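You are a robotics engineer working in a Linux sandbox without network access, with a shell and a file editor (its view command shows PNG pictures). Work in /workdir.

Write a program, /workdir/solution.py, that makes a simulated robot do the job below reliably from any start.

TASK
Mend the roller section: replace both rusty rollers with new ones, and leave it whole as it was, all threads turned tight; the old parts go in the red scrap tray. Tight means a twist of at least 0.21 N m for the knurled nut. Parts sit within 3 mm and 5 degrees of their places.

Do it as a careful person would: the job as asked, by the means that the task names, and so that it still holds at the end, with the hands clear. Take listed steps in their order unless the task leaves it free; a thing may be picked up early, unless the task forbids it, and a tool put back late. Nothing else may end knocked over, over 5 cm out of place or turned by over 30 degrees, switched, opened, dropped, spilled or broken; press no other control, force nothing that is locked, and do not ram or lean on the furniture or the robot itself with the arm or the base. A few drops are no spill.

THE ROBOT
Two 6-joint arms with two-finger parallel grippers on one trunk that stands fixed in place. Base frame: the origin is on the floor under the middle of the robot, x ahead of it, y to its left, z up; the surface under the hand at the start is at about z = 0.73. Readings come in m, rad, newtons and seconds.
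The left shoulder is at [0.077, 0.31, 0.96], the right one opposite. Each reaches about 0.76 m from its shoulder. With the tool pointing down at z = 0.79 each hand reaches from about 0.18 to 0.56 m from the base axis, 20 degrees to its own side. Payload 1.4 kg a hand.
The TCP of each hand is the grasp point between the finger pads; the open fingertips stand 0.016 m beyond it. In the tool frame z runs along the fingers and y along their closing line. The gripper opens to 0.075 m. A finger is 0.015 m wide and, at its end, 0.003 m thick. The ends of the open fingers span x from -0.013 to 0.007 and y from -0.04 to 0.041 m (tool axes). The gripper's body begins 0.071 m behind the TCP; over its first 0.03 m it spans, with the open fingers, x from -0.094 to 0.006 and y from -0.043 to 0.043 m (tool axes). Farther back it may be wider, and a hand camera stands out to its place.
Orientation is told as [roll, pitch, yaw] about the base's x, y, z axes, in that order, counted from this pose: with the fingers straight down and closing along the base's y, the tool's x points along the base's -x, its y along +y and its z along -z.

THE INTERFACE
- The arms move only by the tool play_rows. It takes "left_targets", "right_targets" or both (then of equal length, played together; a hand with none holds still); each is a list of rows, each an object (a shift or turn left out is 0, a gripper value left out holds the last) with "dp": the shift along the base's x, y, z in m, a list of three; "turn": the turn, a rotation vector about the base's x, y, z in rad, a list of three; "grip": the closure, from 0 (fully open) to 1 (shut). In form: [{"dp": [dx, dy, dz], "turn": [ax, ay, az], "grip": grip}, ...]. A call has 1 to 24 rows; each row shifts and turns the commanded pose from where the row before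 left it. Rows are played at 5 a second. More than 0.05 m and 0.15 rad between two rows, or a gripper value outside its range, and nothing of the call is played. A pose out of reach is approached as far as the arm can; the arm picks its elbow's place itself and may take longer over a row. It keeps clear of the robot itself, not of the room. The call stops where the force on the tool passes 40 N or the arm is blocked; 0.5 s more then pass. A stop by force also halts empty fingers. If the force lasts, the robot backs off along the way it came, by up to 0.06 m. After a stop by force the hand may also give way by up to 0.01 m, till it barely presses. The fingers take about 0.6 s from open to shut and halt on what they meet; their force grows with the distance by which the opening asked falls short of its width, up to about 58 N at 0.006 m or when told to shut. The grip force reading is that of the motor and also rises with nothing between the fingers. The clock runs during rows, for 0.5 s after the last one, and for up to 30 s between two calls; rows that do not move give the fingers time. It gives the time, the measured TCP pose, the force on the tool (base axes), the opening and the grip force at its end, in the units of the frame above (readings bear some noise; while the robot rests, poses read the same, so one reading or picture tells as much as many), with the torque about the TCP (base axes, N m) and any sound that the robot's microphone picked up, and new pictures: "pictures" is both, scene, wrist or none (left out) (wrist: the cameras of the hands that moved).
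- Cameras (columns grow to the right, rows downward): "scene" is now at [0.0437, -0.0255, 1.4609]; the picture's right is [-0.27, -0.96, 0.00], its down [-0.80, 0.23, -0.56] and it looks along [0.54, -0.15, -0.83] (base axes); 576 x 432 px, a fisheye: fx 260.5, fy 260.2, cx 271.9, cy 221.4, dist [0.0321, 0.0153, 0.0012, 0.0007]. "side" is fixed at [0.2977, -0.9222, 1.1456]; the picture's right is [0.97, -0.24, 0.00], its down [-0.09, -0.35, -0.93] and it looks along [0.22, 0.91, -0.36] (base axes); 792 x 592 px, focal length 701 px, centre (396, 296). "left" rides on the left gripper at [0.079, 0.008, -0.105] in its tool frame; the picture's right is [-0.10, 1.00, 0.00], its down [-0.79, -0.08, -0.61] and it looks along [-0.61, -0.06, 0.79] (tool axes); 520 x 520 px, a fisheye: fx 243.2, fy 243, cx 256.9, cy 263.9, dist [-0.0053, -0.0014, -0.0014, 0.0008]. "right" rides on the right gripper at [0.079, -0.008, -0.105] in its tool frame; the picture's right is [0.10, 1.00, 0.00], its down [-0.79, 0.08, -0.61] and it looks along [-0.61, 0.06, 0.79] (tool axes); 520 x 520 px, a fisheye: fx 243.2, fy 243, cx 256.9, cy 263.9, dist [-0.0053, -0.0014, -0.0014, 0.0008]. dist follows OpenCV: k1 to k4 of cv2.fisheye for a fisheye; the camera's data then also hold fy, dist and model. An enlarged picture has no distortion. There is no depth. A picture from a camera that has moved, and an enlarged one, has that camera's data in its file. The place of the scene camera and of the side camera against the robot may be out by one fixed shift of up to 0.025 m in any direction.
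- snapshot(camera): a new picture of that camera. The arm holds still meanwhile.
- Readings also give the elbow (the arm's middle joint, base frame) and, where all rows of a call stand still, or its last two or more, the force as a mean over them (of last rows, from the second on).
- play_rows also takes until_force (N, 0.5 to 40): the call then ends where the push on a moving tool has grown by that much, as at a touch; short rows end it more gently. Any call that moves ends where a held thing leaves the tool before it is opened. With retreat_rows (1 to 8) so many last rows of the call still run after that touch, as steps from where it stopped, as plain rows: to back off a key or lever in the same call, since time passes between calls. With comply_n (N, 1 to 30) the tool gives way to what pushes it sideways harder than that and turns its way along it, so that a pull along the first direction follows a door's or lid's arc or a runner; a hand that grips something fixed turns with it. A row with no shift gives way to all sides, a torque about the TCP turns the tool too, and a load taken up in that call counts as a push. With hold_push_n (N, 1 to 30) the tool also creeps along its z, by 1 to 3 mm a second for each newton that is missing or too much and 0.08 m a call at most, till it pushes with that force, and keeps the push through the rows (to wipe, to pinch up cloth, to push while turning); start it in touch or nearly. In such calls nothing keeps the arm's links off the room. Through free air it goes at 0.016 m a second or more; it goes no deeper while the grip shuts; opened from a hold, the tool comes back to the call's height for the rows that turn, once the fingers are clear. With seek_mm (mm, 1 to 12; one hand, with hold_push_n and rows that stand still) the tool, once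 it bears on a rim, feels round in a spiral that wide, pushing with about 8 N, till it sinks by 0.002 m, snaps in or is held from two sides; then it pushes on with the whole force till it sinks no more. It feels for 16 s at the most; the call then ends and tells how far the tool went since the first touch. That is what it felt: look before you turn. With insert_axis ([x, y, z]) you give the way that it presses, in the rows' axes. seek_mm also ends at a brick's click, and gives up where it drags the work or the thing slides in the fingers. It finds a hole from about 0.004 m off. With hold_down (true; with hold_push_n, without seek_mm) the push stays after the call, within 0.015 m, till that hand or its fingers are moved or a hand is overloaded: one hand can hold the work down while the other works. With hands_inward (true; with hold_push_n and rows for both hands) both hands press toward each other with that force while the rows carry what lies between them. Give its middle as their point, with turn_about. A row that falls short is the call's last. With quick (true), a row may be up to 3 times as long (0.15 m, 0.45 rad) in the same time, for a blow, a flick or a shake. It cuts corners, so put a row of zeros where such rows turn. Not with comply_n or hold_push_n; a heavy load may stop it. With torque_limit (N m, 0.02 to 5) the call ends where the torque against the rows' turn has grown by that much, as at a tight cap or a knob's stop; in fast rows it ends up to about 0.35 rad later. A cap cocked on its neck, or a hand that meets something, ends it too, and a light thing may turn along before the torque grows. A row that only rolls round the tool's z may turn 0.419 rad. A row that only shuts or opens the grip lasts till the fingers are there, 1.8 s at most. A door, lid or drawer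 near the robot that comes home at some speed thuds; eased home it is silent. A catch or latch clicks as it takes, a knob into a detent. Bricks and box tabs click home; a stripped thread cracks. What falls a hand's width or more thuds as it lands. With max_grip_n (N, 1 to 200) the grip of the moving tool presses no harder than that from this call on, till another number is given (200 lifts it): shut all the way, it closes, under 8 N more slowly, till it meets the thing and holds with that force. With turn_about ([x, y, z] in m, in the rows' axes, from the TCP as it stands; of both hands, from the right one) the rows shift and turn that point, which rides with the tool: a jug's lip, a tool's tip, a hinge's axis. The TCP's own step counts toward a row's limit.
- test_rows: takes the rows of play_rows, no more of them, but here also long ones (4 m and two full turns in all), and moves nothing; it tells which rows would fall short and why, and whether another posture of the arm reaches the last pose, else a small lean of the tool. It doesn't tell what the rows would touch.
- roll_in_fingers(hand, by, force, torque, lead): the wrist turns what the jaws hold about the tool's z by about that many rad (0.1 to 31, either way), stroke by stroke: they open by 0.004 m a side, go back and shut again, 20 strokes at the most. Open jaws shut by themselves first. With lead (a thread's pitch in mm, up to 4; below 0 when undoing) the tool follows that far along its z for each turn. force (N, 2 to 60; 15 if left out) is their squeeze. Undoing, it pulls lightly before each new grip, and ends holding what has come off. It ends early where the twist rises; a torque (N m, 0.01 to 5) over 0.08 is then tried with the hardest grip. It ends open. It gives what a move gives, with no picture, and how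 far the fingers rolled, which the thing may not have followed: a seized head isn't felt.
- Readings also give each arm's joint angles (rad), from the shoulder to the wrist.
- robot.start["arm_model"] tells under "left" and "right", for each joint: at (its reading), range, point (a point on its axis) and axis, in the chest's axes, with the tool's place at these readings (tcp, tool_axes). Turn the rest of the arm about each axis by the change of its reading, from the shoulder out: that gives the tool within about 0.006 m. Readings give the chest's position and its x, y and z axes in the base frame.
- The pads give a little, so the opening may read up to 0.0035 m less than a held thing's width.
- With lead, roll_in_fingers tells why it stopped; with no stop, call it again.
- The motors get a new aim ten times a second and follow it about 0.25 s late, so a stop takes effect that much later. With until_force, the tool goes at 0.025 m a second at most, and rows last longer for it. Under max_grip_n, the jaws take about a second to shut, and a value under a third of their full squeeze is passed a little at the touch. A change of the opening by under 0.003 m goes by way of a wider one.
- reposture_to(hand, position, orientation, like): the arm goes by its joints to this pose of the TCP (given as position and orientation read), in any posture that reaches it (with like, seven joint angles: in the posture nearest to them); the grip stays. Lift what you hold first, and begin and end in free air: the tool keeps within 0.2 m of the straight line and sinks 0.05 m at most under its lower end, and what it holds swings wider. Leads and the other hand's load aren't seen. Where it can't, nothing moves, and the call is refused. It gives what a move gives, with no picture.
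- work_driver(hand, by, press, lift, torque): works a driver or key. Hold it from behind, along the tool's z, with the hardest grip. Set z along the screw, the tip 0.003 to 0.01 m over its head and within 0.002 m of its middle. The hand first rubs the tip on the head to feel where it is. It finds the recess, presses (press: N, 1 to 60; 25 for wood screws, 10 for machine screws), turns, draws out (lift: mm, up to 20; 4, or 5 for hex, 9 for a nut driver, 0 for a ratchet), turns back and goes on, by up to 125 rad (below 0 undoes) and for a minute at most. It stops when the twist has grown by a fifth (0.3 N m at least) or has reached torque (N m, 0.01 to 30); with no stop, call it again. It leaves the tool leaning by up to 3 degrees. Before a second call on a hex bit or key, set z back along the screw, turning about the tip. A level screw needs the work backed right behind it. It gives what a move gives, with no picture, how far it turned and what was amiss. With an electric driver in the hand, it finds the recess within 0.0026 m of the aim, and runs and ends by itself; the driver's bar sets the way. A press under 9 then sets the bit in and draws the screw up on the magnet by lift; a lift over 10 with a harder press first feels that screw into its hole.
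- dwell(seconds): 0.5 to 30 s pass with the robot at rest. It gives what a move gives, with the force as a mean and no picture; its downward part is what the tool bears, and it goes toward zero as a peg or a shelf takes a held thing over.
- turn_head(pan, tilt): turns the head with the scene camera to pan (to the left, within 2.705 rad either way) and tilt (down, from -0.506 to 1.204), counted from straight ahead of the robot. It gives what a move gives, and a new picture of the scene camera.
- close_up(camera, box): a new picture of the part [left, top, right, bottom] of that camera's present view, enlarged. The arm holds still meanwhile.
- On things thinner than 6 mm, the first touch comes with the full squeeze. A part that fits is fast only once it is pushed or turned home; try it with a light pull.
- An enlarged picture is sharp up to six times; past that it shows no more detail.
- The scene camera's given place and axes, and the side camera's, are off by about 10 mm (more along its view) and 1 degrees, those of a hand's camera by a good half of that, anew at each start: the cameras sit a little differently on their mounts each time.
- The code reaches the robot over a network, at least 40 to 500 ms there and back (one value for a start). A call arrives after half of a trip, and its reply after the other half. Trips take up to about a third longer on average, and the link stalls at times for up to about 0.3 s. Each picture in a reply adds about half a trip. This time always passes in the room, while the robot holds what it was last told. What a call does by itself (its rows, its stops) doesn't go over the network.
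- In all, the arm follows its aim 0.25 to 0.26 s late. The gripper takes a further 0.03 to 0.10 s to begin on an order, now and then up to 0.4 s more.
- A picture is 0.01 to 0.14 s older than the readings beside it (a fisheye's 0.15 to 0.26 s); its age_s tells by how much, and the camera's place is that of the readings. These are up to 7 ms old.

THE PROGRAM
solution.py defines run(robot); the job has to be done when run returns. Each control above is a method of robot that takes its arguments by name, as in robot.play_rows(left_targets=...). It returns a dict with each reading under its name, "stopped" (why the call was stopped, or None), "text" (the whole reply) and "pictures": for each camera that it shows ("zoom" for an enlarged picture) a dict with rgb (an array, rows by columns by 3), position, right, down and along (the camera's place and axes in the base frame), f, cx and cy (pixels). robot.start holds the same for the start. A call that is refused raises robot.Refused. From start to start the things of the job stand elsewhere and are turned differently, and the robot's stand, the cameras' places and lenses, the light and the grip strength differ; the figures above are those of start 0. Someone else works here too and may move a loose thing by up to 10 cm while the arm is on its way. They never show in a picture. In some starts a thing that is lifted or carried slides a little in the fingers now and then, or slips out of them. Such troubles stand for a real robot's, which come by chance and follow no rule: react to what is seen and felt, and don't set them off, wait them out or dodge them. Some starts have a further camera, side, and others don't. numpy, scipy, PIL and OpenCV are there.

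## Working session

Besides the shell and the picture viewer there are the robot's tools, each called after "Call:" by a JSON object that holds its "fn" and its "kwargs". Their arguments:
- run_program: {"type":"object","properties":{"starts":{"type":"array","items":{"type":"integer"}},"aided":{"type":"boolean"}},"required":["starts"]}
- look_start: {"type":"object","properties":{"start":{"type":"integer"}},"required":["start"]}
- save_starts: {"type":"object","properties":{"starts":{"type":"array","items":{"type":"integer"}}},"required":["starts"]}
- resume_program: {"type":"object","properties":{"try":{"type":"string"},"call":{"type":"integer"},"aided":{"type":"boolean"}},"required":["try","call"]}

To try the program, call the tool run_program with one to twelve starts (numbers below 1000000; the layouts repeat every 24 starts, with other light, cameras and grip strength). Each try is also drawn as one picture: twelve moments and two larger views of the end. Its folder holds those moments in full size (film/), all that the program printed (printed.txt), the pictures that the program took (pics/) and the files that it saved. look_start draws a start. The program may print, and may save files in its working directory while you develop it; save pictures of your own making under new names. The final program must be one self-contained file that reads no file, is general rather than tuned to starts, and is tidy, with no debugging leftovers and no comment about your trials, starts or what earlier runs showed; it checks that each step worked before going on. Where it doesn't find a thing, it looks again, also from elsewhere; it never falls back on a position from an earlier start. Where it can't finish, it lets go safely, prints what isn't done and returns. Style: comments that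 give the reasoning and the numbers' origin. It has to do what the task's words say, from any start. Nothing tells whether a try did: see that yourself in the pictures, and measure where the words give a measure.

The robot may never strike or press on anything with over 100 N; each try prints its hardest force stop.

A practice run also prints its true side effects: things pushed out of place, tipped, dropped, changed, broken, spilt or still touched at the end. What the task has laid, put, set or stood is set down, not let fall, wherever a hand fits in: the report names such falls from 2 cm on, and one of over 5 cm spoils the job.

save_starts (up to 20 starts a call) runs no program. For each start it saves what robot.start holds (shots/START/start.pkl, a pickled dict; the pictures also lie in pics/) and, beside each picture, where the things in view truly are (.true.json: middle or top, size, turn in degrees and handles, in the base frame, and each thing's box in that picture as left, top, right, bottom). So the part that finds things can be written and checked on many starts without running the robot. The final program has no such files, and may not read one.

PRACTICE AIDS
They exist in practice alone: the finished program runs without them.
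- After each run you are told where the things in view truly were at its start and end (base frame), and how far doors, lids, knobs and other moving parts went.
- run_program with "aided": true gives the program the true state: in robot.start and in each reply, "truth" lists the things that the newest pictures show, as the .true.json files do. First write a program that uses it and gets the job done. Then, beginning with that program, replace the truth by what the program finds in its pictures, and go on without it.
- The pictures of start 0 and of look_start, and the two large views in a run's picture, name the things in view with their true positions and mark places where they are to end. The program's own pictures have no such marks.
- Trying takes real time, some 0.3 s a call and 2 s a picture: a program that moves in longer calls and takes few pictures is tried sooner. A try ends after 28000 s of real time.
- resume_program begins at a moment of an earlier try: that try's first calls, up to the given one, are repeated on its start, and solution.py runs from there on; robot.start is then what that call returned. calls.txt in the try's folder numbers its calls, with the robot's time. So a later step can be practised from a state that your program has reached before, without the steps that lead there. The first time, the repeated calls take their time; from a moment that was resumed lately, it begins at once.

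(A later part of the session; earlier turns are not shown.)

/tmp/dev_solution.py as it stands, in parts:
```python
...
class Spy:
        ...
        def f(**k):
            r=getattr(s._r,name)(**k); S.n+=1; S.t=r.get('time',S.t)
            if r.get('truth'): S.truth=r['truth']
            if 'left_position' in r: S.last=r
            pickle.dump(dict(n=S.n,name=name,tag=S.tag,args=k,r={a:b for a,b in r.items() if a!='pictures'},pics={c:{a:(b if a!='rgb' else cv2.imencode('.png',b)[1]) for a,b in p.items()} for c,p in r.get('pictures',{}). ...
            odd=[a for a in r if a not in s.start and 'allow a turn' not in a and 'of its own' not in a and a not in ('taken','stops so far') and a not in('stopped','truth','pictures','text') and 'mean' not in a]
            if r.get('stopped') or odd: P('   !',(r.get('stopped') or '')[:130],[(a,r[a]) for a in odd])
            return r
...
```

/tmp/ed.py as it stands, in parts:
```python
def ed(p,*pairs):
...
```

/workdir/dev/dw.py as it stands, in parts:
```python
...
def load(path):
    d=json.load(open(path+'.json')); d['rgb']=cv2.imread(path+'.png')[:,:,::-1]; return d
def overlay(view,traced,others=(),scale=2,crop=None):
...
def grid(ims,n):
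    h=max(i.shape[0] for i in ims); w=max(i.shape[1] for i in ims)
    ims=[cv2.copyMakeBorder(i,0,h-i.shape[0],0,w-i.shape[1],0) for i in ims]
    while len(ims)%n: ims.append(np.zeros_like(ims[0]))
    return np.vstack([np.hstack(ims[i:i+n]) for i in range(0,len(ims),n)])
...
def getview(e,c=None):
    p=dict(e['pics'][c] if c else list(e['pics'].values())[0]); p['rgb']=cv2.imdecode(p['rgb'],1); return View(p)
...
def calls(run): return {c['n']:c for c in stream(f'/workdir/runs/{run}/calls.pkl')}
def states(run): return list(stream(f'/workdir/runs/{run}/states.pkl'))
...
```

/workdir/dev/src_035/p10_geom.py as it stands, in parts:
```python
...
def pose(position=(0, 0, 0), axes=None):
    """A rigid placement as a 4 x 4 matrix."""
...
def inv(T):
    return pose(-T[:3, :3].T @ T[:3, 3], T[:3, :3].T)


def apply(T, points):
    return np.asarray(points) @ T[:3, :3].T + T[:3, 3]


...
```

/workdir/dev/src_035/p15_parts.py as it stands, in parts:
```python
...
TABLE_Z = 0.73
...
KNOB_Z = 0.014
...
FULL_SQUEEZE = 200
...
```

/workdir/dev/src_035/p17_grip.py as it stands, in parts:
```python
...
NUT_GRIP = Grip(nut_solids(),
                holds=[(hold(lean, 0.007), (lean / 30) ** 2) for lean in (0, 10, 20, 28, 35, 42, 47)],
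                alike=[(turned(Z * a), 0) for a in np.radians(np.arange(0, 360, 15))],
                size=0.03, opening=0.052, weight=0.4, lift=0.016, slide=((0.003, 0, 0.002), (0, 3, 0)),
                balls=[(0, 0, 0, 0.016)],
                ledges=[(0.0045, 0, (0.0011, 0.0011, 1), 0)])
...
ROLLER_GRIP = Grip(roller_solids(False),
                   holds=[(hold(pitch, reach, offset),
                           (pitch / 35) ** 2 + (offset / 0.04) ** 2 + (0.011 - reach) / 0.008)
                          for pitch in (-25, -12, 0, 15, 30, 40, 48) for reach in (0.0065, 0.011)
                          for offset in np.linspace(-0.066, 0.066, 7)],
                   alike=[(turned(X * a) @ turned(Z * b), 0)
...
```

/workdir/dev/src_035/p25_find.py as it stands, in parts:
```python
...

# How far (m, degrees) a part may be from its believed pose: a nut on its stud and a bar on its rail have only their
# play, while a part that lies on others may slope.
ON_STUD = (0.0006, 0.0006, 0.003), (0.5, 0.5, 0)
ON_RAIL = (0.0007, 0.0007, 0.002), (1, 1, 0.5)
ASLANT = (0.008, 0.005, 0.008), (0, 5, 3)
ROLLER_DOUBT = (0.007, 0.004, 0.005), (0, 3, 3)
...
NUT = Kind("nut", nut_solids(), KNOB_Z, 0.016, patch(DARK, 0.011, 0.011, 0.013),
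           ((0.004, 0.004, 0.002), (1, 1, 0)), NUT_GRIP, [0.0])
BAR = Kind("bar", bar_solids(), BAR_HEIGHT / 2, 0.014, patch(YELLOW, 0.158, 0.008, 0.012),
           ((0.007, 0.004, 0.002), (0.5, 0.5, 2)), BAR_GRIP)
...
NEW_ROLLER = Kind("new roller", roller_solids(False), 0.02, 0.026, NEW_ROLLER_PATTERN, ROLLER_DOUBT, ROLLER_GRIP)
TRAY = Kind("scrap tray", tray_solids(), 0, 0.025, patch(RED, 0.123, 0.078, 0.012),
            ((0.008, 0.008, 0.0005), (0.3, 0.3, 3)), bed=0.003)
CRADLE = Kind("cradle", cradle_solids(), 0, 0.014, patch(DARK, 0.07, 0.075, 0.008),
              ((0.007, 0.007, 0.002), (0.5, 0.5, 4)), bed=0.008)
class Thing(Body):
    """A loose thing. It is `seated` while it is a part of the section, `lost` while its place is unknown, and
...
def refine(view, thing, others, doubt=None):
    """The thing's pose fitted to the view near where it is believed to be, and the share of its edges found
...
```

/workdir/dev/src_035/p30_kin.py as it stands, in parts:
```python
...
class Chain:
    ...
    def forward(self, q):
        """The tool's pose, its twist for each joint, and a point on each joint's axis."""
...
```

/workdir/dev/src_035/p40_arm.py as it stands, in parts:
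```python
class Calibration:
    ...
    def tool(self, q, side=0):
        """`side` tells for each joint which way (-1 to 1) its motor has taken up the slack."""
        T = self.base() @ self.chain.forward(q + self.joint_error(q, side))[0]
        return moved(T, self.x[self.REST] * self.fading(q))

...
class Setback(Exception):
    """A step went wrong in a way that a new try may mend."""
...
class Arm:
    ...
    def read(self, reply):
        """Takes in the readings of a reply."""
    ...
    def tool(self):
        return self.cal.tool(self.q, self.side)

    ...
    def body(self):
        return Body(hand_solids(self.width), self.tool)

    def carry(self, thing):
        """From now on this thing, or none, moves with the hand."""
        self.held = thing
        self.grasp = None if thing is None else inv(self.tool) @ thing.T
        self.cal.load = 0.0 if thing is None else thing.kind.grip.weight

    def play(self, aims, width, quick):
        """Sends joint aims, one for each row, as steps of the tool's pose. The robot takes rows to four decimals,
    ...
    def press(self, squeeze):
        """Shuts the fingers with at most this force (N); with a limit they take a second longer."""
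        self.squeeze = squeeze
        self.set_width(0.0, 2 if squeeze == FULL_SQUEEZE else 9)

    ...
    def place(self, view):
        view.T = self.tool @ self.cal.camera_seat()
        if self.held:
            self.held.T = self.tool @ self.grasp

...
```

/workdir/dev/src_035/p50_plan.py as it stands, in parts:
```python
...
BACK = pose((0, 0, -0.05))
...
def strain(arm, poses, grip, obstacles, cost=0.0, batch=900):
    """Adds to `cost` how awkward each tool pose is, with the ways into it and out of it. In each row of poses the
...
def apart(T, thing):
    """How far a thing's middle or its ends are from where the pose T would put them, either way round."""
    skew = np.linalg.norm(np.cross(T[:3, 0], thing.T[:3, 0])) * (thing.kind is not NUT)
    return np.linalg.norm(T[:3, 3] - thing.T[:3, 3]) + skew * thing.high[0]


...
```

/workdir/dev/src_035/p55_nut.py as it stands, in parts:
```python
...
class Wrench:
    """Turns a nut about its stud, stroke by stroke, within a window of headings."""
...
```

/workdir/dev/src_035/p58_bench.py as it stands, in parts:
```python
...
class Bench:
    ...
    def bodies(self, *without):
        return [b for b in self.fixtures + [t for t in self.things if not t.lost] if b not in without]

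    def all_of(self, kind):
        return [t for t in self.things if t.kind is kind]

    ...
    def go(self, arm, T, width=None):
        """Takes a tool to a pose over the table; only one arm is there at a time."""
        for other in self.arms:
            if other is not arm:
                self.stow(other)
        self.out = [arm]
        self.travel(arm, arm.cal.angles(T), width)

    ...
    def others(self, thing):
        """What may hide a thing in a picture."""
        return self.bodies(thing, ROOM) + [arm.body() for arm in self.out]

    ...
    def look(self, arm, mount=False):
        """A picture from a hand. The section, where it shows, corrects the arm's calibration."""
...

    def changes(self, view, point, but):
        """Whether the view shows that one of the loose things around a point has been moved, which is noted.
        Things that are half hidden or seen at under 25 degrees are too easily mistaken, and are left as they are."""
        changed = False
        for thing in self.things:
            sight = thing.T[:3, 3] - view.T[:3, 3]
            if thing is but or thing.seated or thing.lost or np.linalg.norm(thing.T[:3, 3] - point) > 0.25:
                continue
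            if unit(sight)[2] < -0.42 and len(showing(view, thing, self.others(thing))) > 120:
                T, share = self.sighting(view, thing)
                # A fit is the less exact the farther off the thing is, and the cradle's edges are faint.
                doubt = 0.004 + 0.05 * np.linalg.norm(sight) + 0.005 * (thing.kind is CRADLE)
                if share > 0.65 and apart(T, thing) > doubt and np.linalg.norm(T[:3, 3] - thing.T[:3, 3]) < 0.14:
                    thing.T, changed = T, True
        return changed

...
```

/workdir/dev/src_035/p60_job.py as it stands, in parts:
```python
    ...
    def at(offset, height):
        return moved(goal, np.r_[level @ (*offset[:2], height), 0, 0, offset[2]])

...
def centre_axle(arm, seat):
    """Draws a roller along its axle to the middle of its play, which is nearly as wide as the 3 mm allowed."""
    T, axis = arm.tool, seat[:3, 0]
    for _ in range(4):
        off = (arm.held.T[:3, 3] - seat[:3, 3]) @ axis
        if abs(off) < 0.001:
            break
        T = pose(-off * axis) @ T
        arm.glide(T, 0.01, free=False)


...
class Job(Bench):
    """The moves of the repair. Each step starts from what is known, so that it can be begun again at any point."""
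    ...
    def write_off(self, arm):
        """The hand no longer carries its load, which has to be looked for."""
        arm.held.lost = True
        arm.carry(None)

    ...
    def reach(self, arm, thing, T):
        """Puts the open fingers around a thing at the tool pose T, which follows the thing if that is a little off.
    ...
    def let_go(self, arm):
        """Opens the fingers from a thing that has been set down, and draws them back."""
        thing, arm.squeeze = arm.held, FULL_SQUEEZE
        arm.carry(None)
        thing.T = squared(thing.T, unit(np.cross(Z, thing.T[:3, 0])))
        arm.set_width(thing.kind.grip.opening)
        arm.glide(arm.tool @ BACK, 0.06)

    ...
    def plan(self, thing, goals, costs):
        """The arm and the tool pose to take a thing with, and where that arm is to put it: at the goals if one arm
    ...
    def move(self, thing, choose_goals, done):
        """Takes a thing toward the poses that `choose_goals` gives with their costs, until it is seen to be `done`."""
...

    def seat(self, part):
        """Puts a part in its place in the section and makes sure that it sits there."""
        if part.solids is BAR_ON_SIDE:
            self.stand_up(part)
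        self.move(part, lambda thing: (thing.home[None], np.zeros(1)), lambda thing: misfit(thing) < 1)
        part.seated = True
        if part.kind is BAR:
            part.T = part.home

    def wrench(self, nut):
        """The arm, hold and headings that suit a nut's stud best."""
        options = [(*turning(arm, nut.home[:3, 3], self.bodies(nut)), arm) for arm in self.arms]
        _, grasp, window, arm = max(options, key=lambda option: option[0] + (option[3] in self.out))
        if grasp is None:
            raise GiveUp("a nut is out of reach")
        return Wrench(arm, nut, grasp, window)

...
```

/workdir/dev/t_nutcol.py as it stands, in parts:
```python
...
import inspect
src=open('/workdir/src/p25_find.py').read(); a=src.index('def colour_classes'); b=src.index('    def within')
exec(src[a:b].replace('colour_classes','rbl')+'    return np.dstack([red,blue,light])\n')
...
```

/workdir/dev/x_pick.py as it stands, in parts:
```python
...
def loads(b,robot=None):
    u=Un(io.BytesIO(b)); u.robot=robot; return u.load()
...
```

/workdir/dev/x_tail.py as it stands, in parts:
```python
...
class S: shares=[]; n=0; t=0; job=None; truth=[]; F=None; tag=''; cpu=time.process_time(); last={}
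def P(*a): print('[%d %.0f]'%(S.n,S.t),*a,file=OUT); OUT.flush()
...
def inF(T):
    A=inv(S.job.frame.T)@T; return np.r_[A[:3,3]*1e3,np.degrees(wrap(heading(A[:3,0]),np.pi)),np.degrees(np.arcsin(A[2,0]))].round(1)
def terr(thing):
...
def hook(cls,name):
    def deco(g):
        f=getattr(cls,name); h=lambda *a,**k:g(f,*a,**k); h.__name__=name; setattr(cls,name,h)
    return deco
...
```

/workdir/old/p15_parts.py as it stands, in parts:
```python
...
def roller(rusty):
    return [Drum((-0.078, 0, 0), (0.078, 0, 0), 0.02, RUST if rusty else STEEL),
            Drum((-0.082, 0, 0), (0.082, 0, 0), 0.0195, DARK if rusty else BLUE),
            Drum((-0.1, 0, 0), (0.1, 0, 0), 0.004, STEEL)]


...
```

```bash
cd /workdir; cat dev/dw.py | cut -c1-220; cat dev/x_pick.py | cut -c1-200; ls runs/0{27,28,32,34}_*/states.pkl | wc -l; df -h /workdir | tail -1
```

```text
# development helpers (not part of the solution)
import sys, pickle, json, glob, os, time
for _f in ['p10_geom','p20_fit','p15_parts','p17_grip','p25_find','p30_kin','p40_arm','p50_plan','p55_nut','p58_bench','p60_job']:
    _f='/workdir/src/%s.py'%_f
    if os.path.exists(_f): exec(compile(open(_f).read(),_f,'exec'))
np.set_printoptions(precision=2,suppress=True,linewidth=170)
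def load(path):
    d=json.load(open(path+'.json')); d['rgb']=cv2.imread(path+'.png')[:,:,::-1]; return d
def overlay(view,traced,others=(),scale=2,crop=None):
    im=cv2.resize(view.rgb[:,:,::-1].astype(np.uint8),None,fx=scale,fy=scale,interpolation=cv2.INTER_CUBIC)
    o=Outline(view,traced,others,np.zeros(3))
    if len(o):
      f,w,_=match(view,o,2)
      for p,ff,ww in zip(o.pixels,f,w):
        q=(p+0.5)*scale-0.5
        cv2.circle(im,(int(q[0]*16),int(q[1]*16)),14,(0,255,0) if ww>0.25 and abs(ff)<1 else (255,0,255),-1,cv2.LINE_AA,4)
    if crop: im=im[crop[1]*scale:crop[3]*scale,crop[0]*scale:crop[2]*scale]
    return im
def mm(t): return np.r_[t[:3]*1e3,np.degrees(t[3:])]
def grid(ims,n):
    h=max(i.shape[0] for i in ims); w=max(i.shape[1] for i in ims)
    ims=[cv2.copyMakeBorder(i,0,h-i.shape[0],0,w-i.shape[1],0) for i in ims]
    while len(ims)%n: ims.append(np.zeros_like(ims[0]))
    return np.vstack([np.hstack(ims[i:i+n]) for i in range(0,len(ims),n)])
def oldlog(run): return pickle.load(open(f'/workdir/runs/{run}/log.pkl','rb'))
def getview(e,c=None):
    p=dict(e['pics'][c] if c else list(e['pics'].values())[0]); p['rgb']=cv2.imdecode(p['rgb'],1); return View(p)
def gettool(r,h): return pose(r[h+'_position'],Rotation.from_euler('xyz',r[h+'_orientation']).as_matrix()@DOWN)
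def whole(F):
    B=[Body(frame_solids(),F)]
    for u in (-RAIL_U,RAIL_U):
        B+= [Body(bar_solids(),F@pose((u,0,0.059),rot(Z*np.pi/2))),Body(nut_solids(),F@pose((u,0,0.082)))]
    for i,v in enumerate(SLOT_V): B.append(Body(roller_solids(i%2==1),F@pose((0,v,AXLE_Z))))
    return B
def bgr(v): return v.rgb[:,:,::-1].astype(np.uint8).copy()
def truth_of(k):
    tt={}
    for f in glob.glob(f'/workdir/shots/{k%24}/pics/*.true.json'):
        d=json.load(open(f))
        for t in d if isinstance(d,list) else d['things']: tt[t['name'],tuple(t.get('centre',t.get('top',())))]=t
    return list(tt.values())
def true_world(tt):
    g=lambda n:[t for t in tt if t['name']==n]
    b=g('guide bar'); c=np.mean([t['centre'] for t in b],0); F=pose((c[0],c[1],0.73),rot(Z*np.radians(b[0]['yaw']+90)))
    P=lambda t,z=None:pose((*t.get('centre',t.get('top'))[:2],t['centre'][2] if z is None else z),rot(Z*np.radians(t['yaw']+90)))
    w=dict(F=F,spares=[P(t) for t in g('steel roller') if t['centre'][2]<0.77],tray=P(g('red scrap tray')[0],0.73),cradle=P(g('roller cradle')[0],0.73))
    w['leaflet']=P(g('leaflet')[0],0.73)@pose((-0.0965,0,0)) if g('leaflet') else None
    return w
exec(open('/workdir/dev/x_pick.py').read())
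def calls(run): return {c['n']:c for c in stream(f'/workdir/runs/{run}/calls.pkl')}
def states(run): return list(stream(f'/workdir/runs/{run}/states.pkl'))
def look_at(run,n,what=None):
    """job, arm and placed view of picture call n"""
    C=calls(run); st=[s for s in states(run) if (s['n']==n-1 and s['what']=='look' if what is None else s['n']==n and s['what']==what)][0]
    job=loads(st['job']); arm=[a for a in job.arms if a.name==st['arm']][0]; v=getview(C[n])
    if what is None:
        arm.look=lambda: (arm.place(v),v)[1]
        job.look(arm)
    else: arm.place(v)
    return job,arm,v
def drawmap(job,extra=(),size=520):
    F=job.frame.T; im=np.zeros((size,int(size*1.9),3),np.uint8); sc=size/0.75
    def px(p): p=np.asarray(p); return np.stack([im.shape[1]/2-(p[...,1]-0.05)*sc,size-(p[...,0]-0.1)*sc],-1)
    g=np.mgrid[0:im.shape[0],0:im.shape[1]]; P=np.stack([0.1+(size-g[0])/sc,0.05+(im.shape[1]/2-g[1])/sc],-1)
    r=job.mat.room(P); im[...,1]=np.clip(r*4000,0,110)+30*(r>0)
    for b,col in [(b,(255,255,255)) for b in job.bodies(ROOM)]+[(b,(0,255,255)) for b in job.reserved.values()]+[(b,(0,0,255)) for b in extra]:
        c=[(x,y,0) for x,y in ((b.low[0],b.low[1]),(b.high[0],b.low[1]),(b.high[0],b.high[1]),(b.low[0],b.high[1]))]
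        cv2.polylines(im,[px(apply(b.T,c)).astype(np.int32)],True,col,1)
    return im

def newmat(run):
    C=calls(run); ck=[c for c in stream(f'/workdir/runs/{run}/check.pkl') if c['step']==1][0]; job=loads(ck['job'])
    ns=[n for n in C if C[n]['name']=='turn_head' and n<ck['n']][-1]
    views=[getview(C[n]) for n in range(ns,ns+4)]
    for v in views: v.T=job.scene_fix@v.T
    mat=Mat(views,job.MIDDLE,job.HALF,job.frame.T[:3,3]); mat.survey(job.bodies(ROOM)); return mat
def _on_level(self, pixels, z):
    d = self.rays(pixels); return self.T[:3, 3] + d * ((z - self.T[2, 3]) / d[..., 2:])
View.on_level=_on_level


import pickle, io, os, time, json, traceback
np.set_printoptions(precision=2,suppress=True,linewidth=200)
def mm(t): return np.r_[t[:3]*1e3,np.degrees(t[3:])]
_G=globals()
_NAMED={id(v):k for k,v in list(_G.items()) if isinstance(v,(Kind,Grip)) or v is ROOM}
_NAMED.update({id(v.solids):k+'.solids' for k,v in list(_G.items()) if isinstance(v,Kind)})
_NAMED[id(BAR_ON_SIDE)]='BAR_ON_SIDE'
class Pk(pickle.Pickler):
    light=False
    def persistent_id(s,o):
        if isinstance(o,type) and _G.get(o.__name__) is o and o.__module__==Job.__module__: return o.__name__
        if id(o) in _NAMED: return _NAMED[id(o)]
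        if type(o).__name__=='Spy': return 'ROBOT'
        if s.light and isinstance(o,(Mat,View)): return 'None'
class Un(pickle.Unpickler):
    robot=None
    def persistent_load(s,k): return s.robot if k=='ROBOT' else eval(k,_G)
def dumps(o,light=True):
    f=io.BytesIO(); p=Pk(f,4); p.light=light; p.dump(o); return f.getvalue()
def loads(b,robot=None):
    u=Un(io.BytesIO(b)); u.robot=robot; return u.load()
def stream(path):
    with open(path,'rb') as f:
        while True:
            try: yield pickle.load(f)
            except (EOFError,pickle.UnpicklingError): return
38
/dev/vda        252G  5.6G   76G   7% /
```

```bash
cd /workdir; cat > dev/t_axle.py <<'EOF'
exec(open('/workdir/dev/dw.py').read())
import re
cases=[]
if not os.path.exists('tmp/axle.pkl'):
  for r in sorted(glob.glob('runs/02[78]_*')+glob.glob('runs/03[24]_*')):
    run=r[5:]; L=[]
    for l in open(r+'/out.txt'):
        if 'locate new roller' in l:
            b=re.findall(r'\[([^\]]*)\]',l); p=np.array(b[1].split(),float)
            if abs(p[0])<6 and abs(p[2]-44)<4 and len(b)>3: L.append((int(b[0].split()[0]),p,p[0]-float(b[3].split()[0])))
    if not L: continue
    C=calls(run); St=states(run)
    for n,p,tu in L:
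        st=[s for s in St if s['n']==n and s['what']=='located'][0]
        cases.append((run,n,p,tu,st,C[n]))
  pickle.dump(cases,open('tmp/axle.pkl','wb'))
cases=pickle.load(open('tmp/axle.pkl','rb'))
rows=[]; ims=[]
for run,n,p,tu,st,c in cases:
    job=loads(st['job']); arm=[a for a in job.arms if a.name==st['arm']][0]; v=getview(c); arm.place(v)
    t=min(job.spares,key=lambda t:abs(apply(inv(job.frame.T),t.T[:3,3])[1]*1e3-p[1])+abs(apply(inv(job.frame.T),t.T[:3,3])[0]*1e3-p[0]))
    def ax(t,doubt=((0.002,0.0006,0.0003),(0,0.15,0.3))):
        T,sh=refine(v,Thing(t.kind,t.home),job.others(t),doubt); return apply(inv(t.home),T[:3,3])[0]*1e3,sh
    u,sh=ax(t)
    nb=[x for x in job.things[:4] if x.kind is NEW_ROLLER and np.linalg.norm(x.T[:3,3]-t.T[:3,3])<0.08]
    nbs=[ax(x) for x in nb]; good=[a for a,s in nbs if s>0.5]
    rows.append((p[0]-tu,u-tu,u-np.mean(good or [0])-tu))
    print(run[:3]+run[9:],n,'true %.0f free %.1f tight %.1f (%.2f)'%(tu,p[0],u,sh),'nb',' '.join('%.1f(%.2f)'%x for x in nbs))
    if len(ims)<6 and abs(u-tu)>1.1: ims.append(overlay(v,[t.at(t.home@pose(X*u/1e3)),job.frame]+nb,[arm.body()],1))
r=np.array(rows); print(r.mean(0),r.std(0),np.abs(r).max(0))
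cv2.imwrite('tmp/a.png',grid(ims,3))
EOF
python3 dev/t_axle.py | cut -c1-90 | paste - - 
```

```text
02748 266 true -1 free -1.6 tight -1.4 (0.81) nb -0.9(0.47) -1.0(0.86)	02748 287 true 2 free -0.2 tight 0.9 (0.81) nb -1.0(0.81)
02750 252 true 3 free 2.0 tight 1.8 (0.78) nb -1.1(0.75) -1.0(0.85)	02750 276 true 1 free 1.2 tight 1.3 (0.76) nb 0.9(0.72)
02751 270 true 1 free 0.6 tight 1.0 (0.84) nb -0.8(0.70) 0.1(0.67)	02751 313 true -2 free -5.1 tight -3.2 (0.75) nb -0.8(0.78)
02751 315 true -2 free -4.8 tight -3.2 (0.81) nb -0.8(0.74)	02751 333 true 3 free 5.6 tight 2.1 (0.61) nb -0.7(0.71)
02751 358 true -2 free -3.5 tight -3.1 (0.87) nb -0.9(0.79)	02751 360 true -2 free -4.0 tight -3.2 (0.81) nb -0.8(0.70)
02751 381 true 2 free 1.6 tight 0.6 (0.75) nb -0.7(0.76)	02756 230 true -3 free -2.9 tight -2.7 (0.63) nb 1.0(0.43) 0.8(0.68)
02756 232 true -3 free -3.0 tight -2.9 (0.69) nb 0.9(0.58) 0.6(0.68)	02756 249 true -2 free -1.3 tight -0.8 (0.69) nb 0.8(0.65) 0.9(0.64)
02756 272 true -1 free -0.6 tight -0.3 (0.56) nb 0.6(0.63)	02757 286 true 1 free 0.1 tight 0.2 (0.82) nb -1.0(0.81) -1.0(0.85)
02757 308 true -1 free -0.7 tight -0.4 (0.70) nb 0.9(0.84)	02759 292 true 0 free 0.3 tight 0.4 (0.84) nb 0.9(0.73) 0.9(0.65)
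02759 317 true 0 free 1.1 tight 1.3 (0.77) nb 0.9(0.84)	02760 281 true 2 free 1.1 tight 0.7 (0.82) nb -1.1(0.74) -1.1(0.85)
02760 331 true 1 free 2.0 tight 1.9 (0.81) nb 0.5(0.79)	02763 319 true -2 free -1.1 tight -0.8 (0.71) nb 0.8(0.88) 0.7(0.65)
02763 346 true -1 free -0.7 tight -0.7 (0.79) nb 0.6(0.67)	02769 265 true 0 free 0.8 tight 1.1 (0.73) nb 0.3(0.82) 0.8(0.79)
02769 286 true 1 free 1.5 tight 1.3 (0.61) nb 0.5(0.90)	02770 292 true 0 free -1.7 tight -0.8 (0.87) nb -1.1(0.78) -0.8(0.91)
02771 250 true -2 free -3.5 tight -2.8 (0.83) nb -0.5(0.70) -0.4(0.86)	02771 252 true -2 free -4.7 tight -3.3 (0.74) nb -0.9(0.85) -1.0(0.83)
02771 270 true 1 free -1.3 tight -0.5 (0.85) nb -1.1(0.74) -0.9(0.85)	02771 293 true 2 free 2.4 tight 2.4 (0.73) nb 0.9(0.74)
02858 227 true 0 free 1.1 tight 1.2 (0.51) nb 0.7(0.62) 0.5(0.65)	02858 248 true 1 free 1.8 tight 2.0 (0.65) nb 0.7(0.60)
02859 310 true 2 free 0.5 tight 1.2 (0.83) nb -0.7(0.67) -0.8(0.85)	02859 332 true 0 free 0.6 tight 0.8 (0.80) nb 0.8(0.65)
02870 291 true -1 free -1.1 tight -2.0 (0.82) nb -1.0(0.80) -1.1(0.80)	02870 312 true 1 free 1.3 tight 1.5 (0.75) nb 0.5(0.74)
02872 253 true -1 free -2.4 tight -2.7 (0.78) nb -1.2(0.78) -1.2(0.84)	02872 275 true -1 free -2.0 tight -2.1 (0.85) nb -1.1(0.80)
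02873 232 true -1 free -1.5 tight -1.2 (0.69) nb -1.1(0.78) -1.2(0.73)	02873 286 true 0 free -0.7 tight -1.3 (0.90) nb -1.1(0.84)
02874 279 true 2 free 1.1 tight 1.1 (0.80) nb 0.4(0.48) -1.0(0.87)	02874 303 true 2 free 2.4 tight 2.6 (0.78) nb 0.7(0.72)
02875 279 true 0 free -0.9 tight -1.0 (0.71) nb -0.9(0.83) -1.1(0.67)	02875 332 true 0 free -1.8 tight -0.6 (0.79) nb -1.0(0.77)
02877 275 true -1 free -1.4 tight -2.3 (0.66) nb -1.3(0.80) -1.1(0.69)	02877 299 true -1 free -2.4 tight -1.8 (0.82) nb -0.6(0.76)
032240 247 true 2 free 0.1 tight 0.6 (0.83) nb -1.0(0.80) -1.3(0.83)	032240 270 true 1 free -0.5 tight -0.1 (0.86) nb -0.8(0.78)
032242 249 true 1 free 0.1 tight -0.3 (0.89) nb -1.2(0.81) -1.4(0.85)	032242 273 true 1 free 1.5 tight 1.5 (0.70) nb 0.6(0.68)
032243 263 true 3 free 2.4 tight 1.0 (0.50) nb -1.1(0.77) -1.2(0.75)	032243 290 true 2 free 1.3 tight 0.7 (0.84) nb -0.9(0.74)
032244 414 true 1 free -0.9 tight -0.5 (0.75) nb -1.2(0.83) 0.6(0.57)	032244 440 true 2 free 0.5 tight 1.2 (0.88) nb 0.7(0.72)
032245 268 true 2 free 1.8 tight 0.8 (0.68) nb -1.1(0.70) -0.7(0.67)	032245 293 true 1 free -1.1 tight -0.4 (0.82) nb -0.6(0.71)
032247 216 true 1 free 0.4 tight 0.0 (0.85) nb -1.1(0.79) -1.2(0.77)	032247 239 true 0 free -0.2 tight 0.1 (0.81) nb 0.5(0.85)
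032249 257 true 1 free 0.3 tight 0.4 (0.88) nb 0.6(0.64) -1.1(0.89)	032249 289 true -1 free -1.5 tight -1.9 (0.88) nb 0.7(0.73)
032252 266 true 3 free 3.3 tight 1.6 (0.59) nb -0.4(0.55) -1.0(0.84)	032252 268 true 3 free 1.8 tight 1.4 (0.78) nb -1.1(0.78) -1.1(0.85)
032252 286 true 3 free 1.9 tight 1.3 (0.77) nb -1.1(0.78) -1.4(0.88)	032252 307 true 2 free 2.2 tight 2.7 (0.72) nb 1.1(0.78)
032254 228 true 0 free -0.1 tight 0.1 (0.78) nb 0.7(0.84) 0.8(0.89)	032254 252 true 0 free 0.6 tight 0.3 (0.74) nb 0.8(0.58)
032256 278 true 3 free 1.6 tight 1.5 (0.82) nb -0.9(0.67) -1.2(0.79)	032256 313 true -1 free -2.5 tight -2.1 (0.70) nb -0.3(0.51)
032261 251 true 1 free 1.2 tight 1.3 (0.80) nb 0.8(0.91) 0.7(0.75)	032261 275 true -2 free -1.6 tight -1.2 (0.64) nb 0.8(0.79)
034250 241 true 0 free 0.3 tight 0.5 (0.78) nb 0.4(0.87) 0.8(0.96)	034250 266 true 1 free 1.7 tight 1.7 (0.78) nb 0.4(0.90)
[-0.54 -0.46 -0.24] [1.07 0.89 0.44] [3.1  2.02 1.62]	
```

```bash
cd /workdir; python3 - <<'EOF'
exec(open('/workdir/dev/ed.py').read())
ed('src/p25_find.py',
'''# How far (m, degrees) a part may be from its believed pose: a nut on its stud and a bar on its rail have only their
# play, while a part that lies on others may slope.
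''','''# How far (m, degrees) a part may be from its believed pose: one that sits in its place has only its play, while one
# that lies on others may slope.
''',
'''ASLANT = (0.008''','''IN_SLOTS = (0.002, 0.0006, 0.0003), (0, 0.15, 0.3)
ASLANT = (0.008''')
ed('src/p58_bench.py',
'''    def changes(self, view, point, but):''','''    def end_float(self, view, roller):
        """How far a roller in its slots is off along its axle. A view shows only one of its ends well, which misleads
        by a millimetre; its neighbours, which were never out of their places, tell which way."""
        def shifts(rollers):
            fits = [(t, *refine(view, Thing(t.kind, t.home), self.others(t), IN_SLOTS)) for t in rollers]
            return [apply(inv(t.home), T[:3, 3])[0] for t, T, share in fits if share > 0.45]

        own = shifts([roller])
        if not own:
            return apply(inv(roller.home), roller.T[:3, 3])[0]
        beside = [t for t in self.all_of(NEW_ROLLER) if not t.handled and apart(roller.home, t) < 0.08]
        return own[0] - np.mean(shifts(beside) or 0)

    def changes(self, view, point, but):''')
ed('src/p60_job.py',
'''    """Draws a roller along its axle to the middle of its play, which is nearly as wide as the 3 mm allowed."""''',
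'''    """Draws a roller along its axle to the middle of its play, which is as wide as the 3 mm allowed."""''',
'''        if abs(off) < 0.001:
            break
        T = pose''','''        if abs(off) < 0.0008:
            break
        T = pose''',
'''    def seat(self, part):''','''    def centre(self, roller):
        """Measures where a roller sits along its axle, and takes hold of it again if it is near an end of its play."""
        arm, T = self.plan(roller, roller.home[None], np.zeros(1))[:2]
        self.go(arm, T @ BACK, ROLLER_GRIP.opening)
        for limit in (0.0017, 0.0017, 0.002, 0.0023):
            off = self.end_float(self.look(arm), roller)
            if abs(off) < limit:
                break
            if self.reach(arm, roller, T):
                arm.press(FULL_SQUEEZE)
                roller.T = roller.home @ pose(off * X)
                arm.carry(roller)
                centre_axle(arm, roller.home)
                self.let_go(arm)

    def seat(self, part):''',
'''        part.seated = True
        if part.kind is BAR:''','''        if part.kind is not BAR:
            self.centre(part)
        part.seated = True
        if part.kind is BAR:''')
EOF
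cat >> dev/x_tail.py <<'EOF'
@hook(Bench,'end_float')
def _(f,s,view,t):
    r=f(s,view,t); T=t.T; t.T=t.home; P(' FLOAT %.1f'%(r*1e3),'home',terr(t)); t.T=T; return r
EOF
cat > dev/e14.py <<'EOF'


# fault injector for bars and rollers; nuts are put next to things before they are screwed on
CFG=json.load(open('/workdir/dev/cfg.json'))
class I: rng=None; step=None; count=0; on=True
class Cap(Exception): pass
@hook(Arm,'play')
def _(f,s,aims,width,quick):
    job=S.job
    if S.n>CFG.get('cap',800): raise Cap()
    if job is None or not s.held or width is not None or not I.on or s.held.kind is NUT: return f(s,aims,width,quick)
    if I.rng is None: I.rng=np.random.default_rng(int(abs(job.frame.T[0,3])*1e7))
    ps=np.array([s.tool[:3,3]]+[s.chain.forward(a)[0][:3,3] for a in aims]); d=np.linalg.norm(np.diff(ps,axis=0),axis=1); d[0]=0
    w=(0.5+d/0.02)*(d.sum()>0.035)
    hit=np.flatnonzero(I.rng.random(len(aims))<w/CFG.get('rate',100))
    if not len(hit) or I.step is s.held: return f(s,aims,width,quick)
    k=hit[0]; t=s.held; I.step=t
    f(s,aims[:k+1],None,quick); P('INJECT',t.kind.name,inF(t.T),'row',k,'of',len(aims))
    f(s,[aims[k]]*2,min(0.075,t.kind.grip.size+0.02),quick); job.write_off(s); s.sent=None
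    raise Setback('injected slip')
def corner(job,nut):
    w=job.wrench(nut); ps=[]
    for b in job.all_of(CRADLE)+job.all_of(TRAY)+[job.frame]:
        if getattr(b,'lost',False): continue
        for sx in (-1,1):
            ps+=[apply(b.T,(sx*(b.high[0]+0.017),y,0)) for y in np.linspace(-1,1,7)*(b.high[1]-0.01)]
            if b is not job.frame: ps+=[apply(b.T,(x,sx*(b.high[1]+0.017),0)) for x in np.linspace(-1,1,7)*(b.high[0]-0.01)]
    ps=np.array([pose((p[0],p[1],TABLE_Z+KNOB_Z)) for p in ps])
    bad=np.isinf(strain(w.arm,ps[:,None]@NUT_GRIP.alike@w.grasp,NUT_GRIP,job.bodies(nut)).min(1))
    P('CORNER',bad.sum(),'of',len(ps)); was=nut.T[:3,3].copy()
    job.move(nut,lambda t:(ps,20.0*~bad+10*np.linalg.norm(ps[:,:3,3]-job.frame.T[:3,3],axis=1)),lambda t:np.linalg.norm(t.T[:3,3]-was)>0.01 and np.linalg.norm(ps[:,:3,3]-t.T[:3,3],axis=1).min()<0.012)
_steps=Job.steps
def steps(s):
    for i,x in enumerate(_steps(s)):
        if i==17 and CFG.get('corner'): yield 'x',corner,s,s.all_of(NUT)[1]
        if i==17+CFG.get('corner',0): return
        yield x
Job.steps=steps
if CFG.get('corner'): Wrench.do_up=lambda s:(_ for _ in ()).throw(Cap())
EOF
dev/mk.sh '{"rate":90,"corner":1,"cap":750}' dev/e14.py
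```

```text
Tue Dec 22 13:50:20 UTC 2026
```

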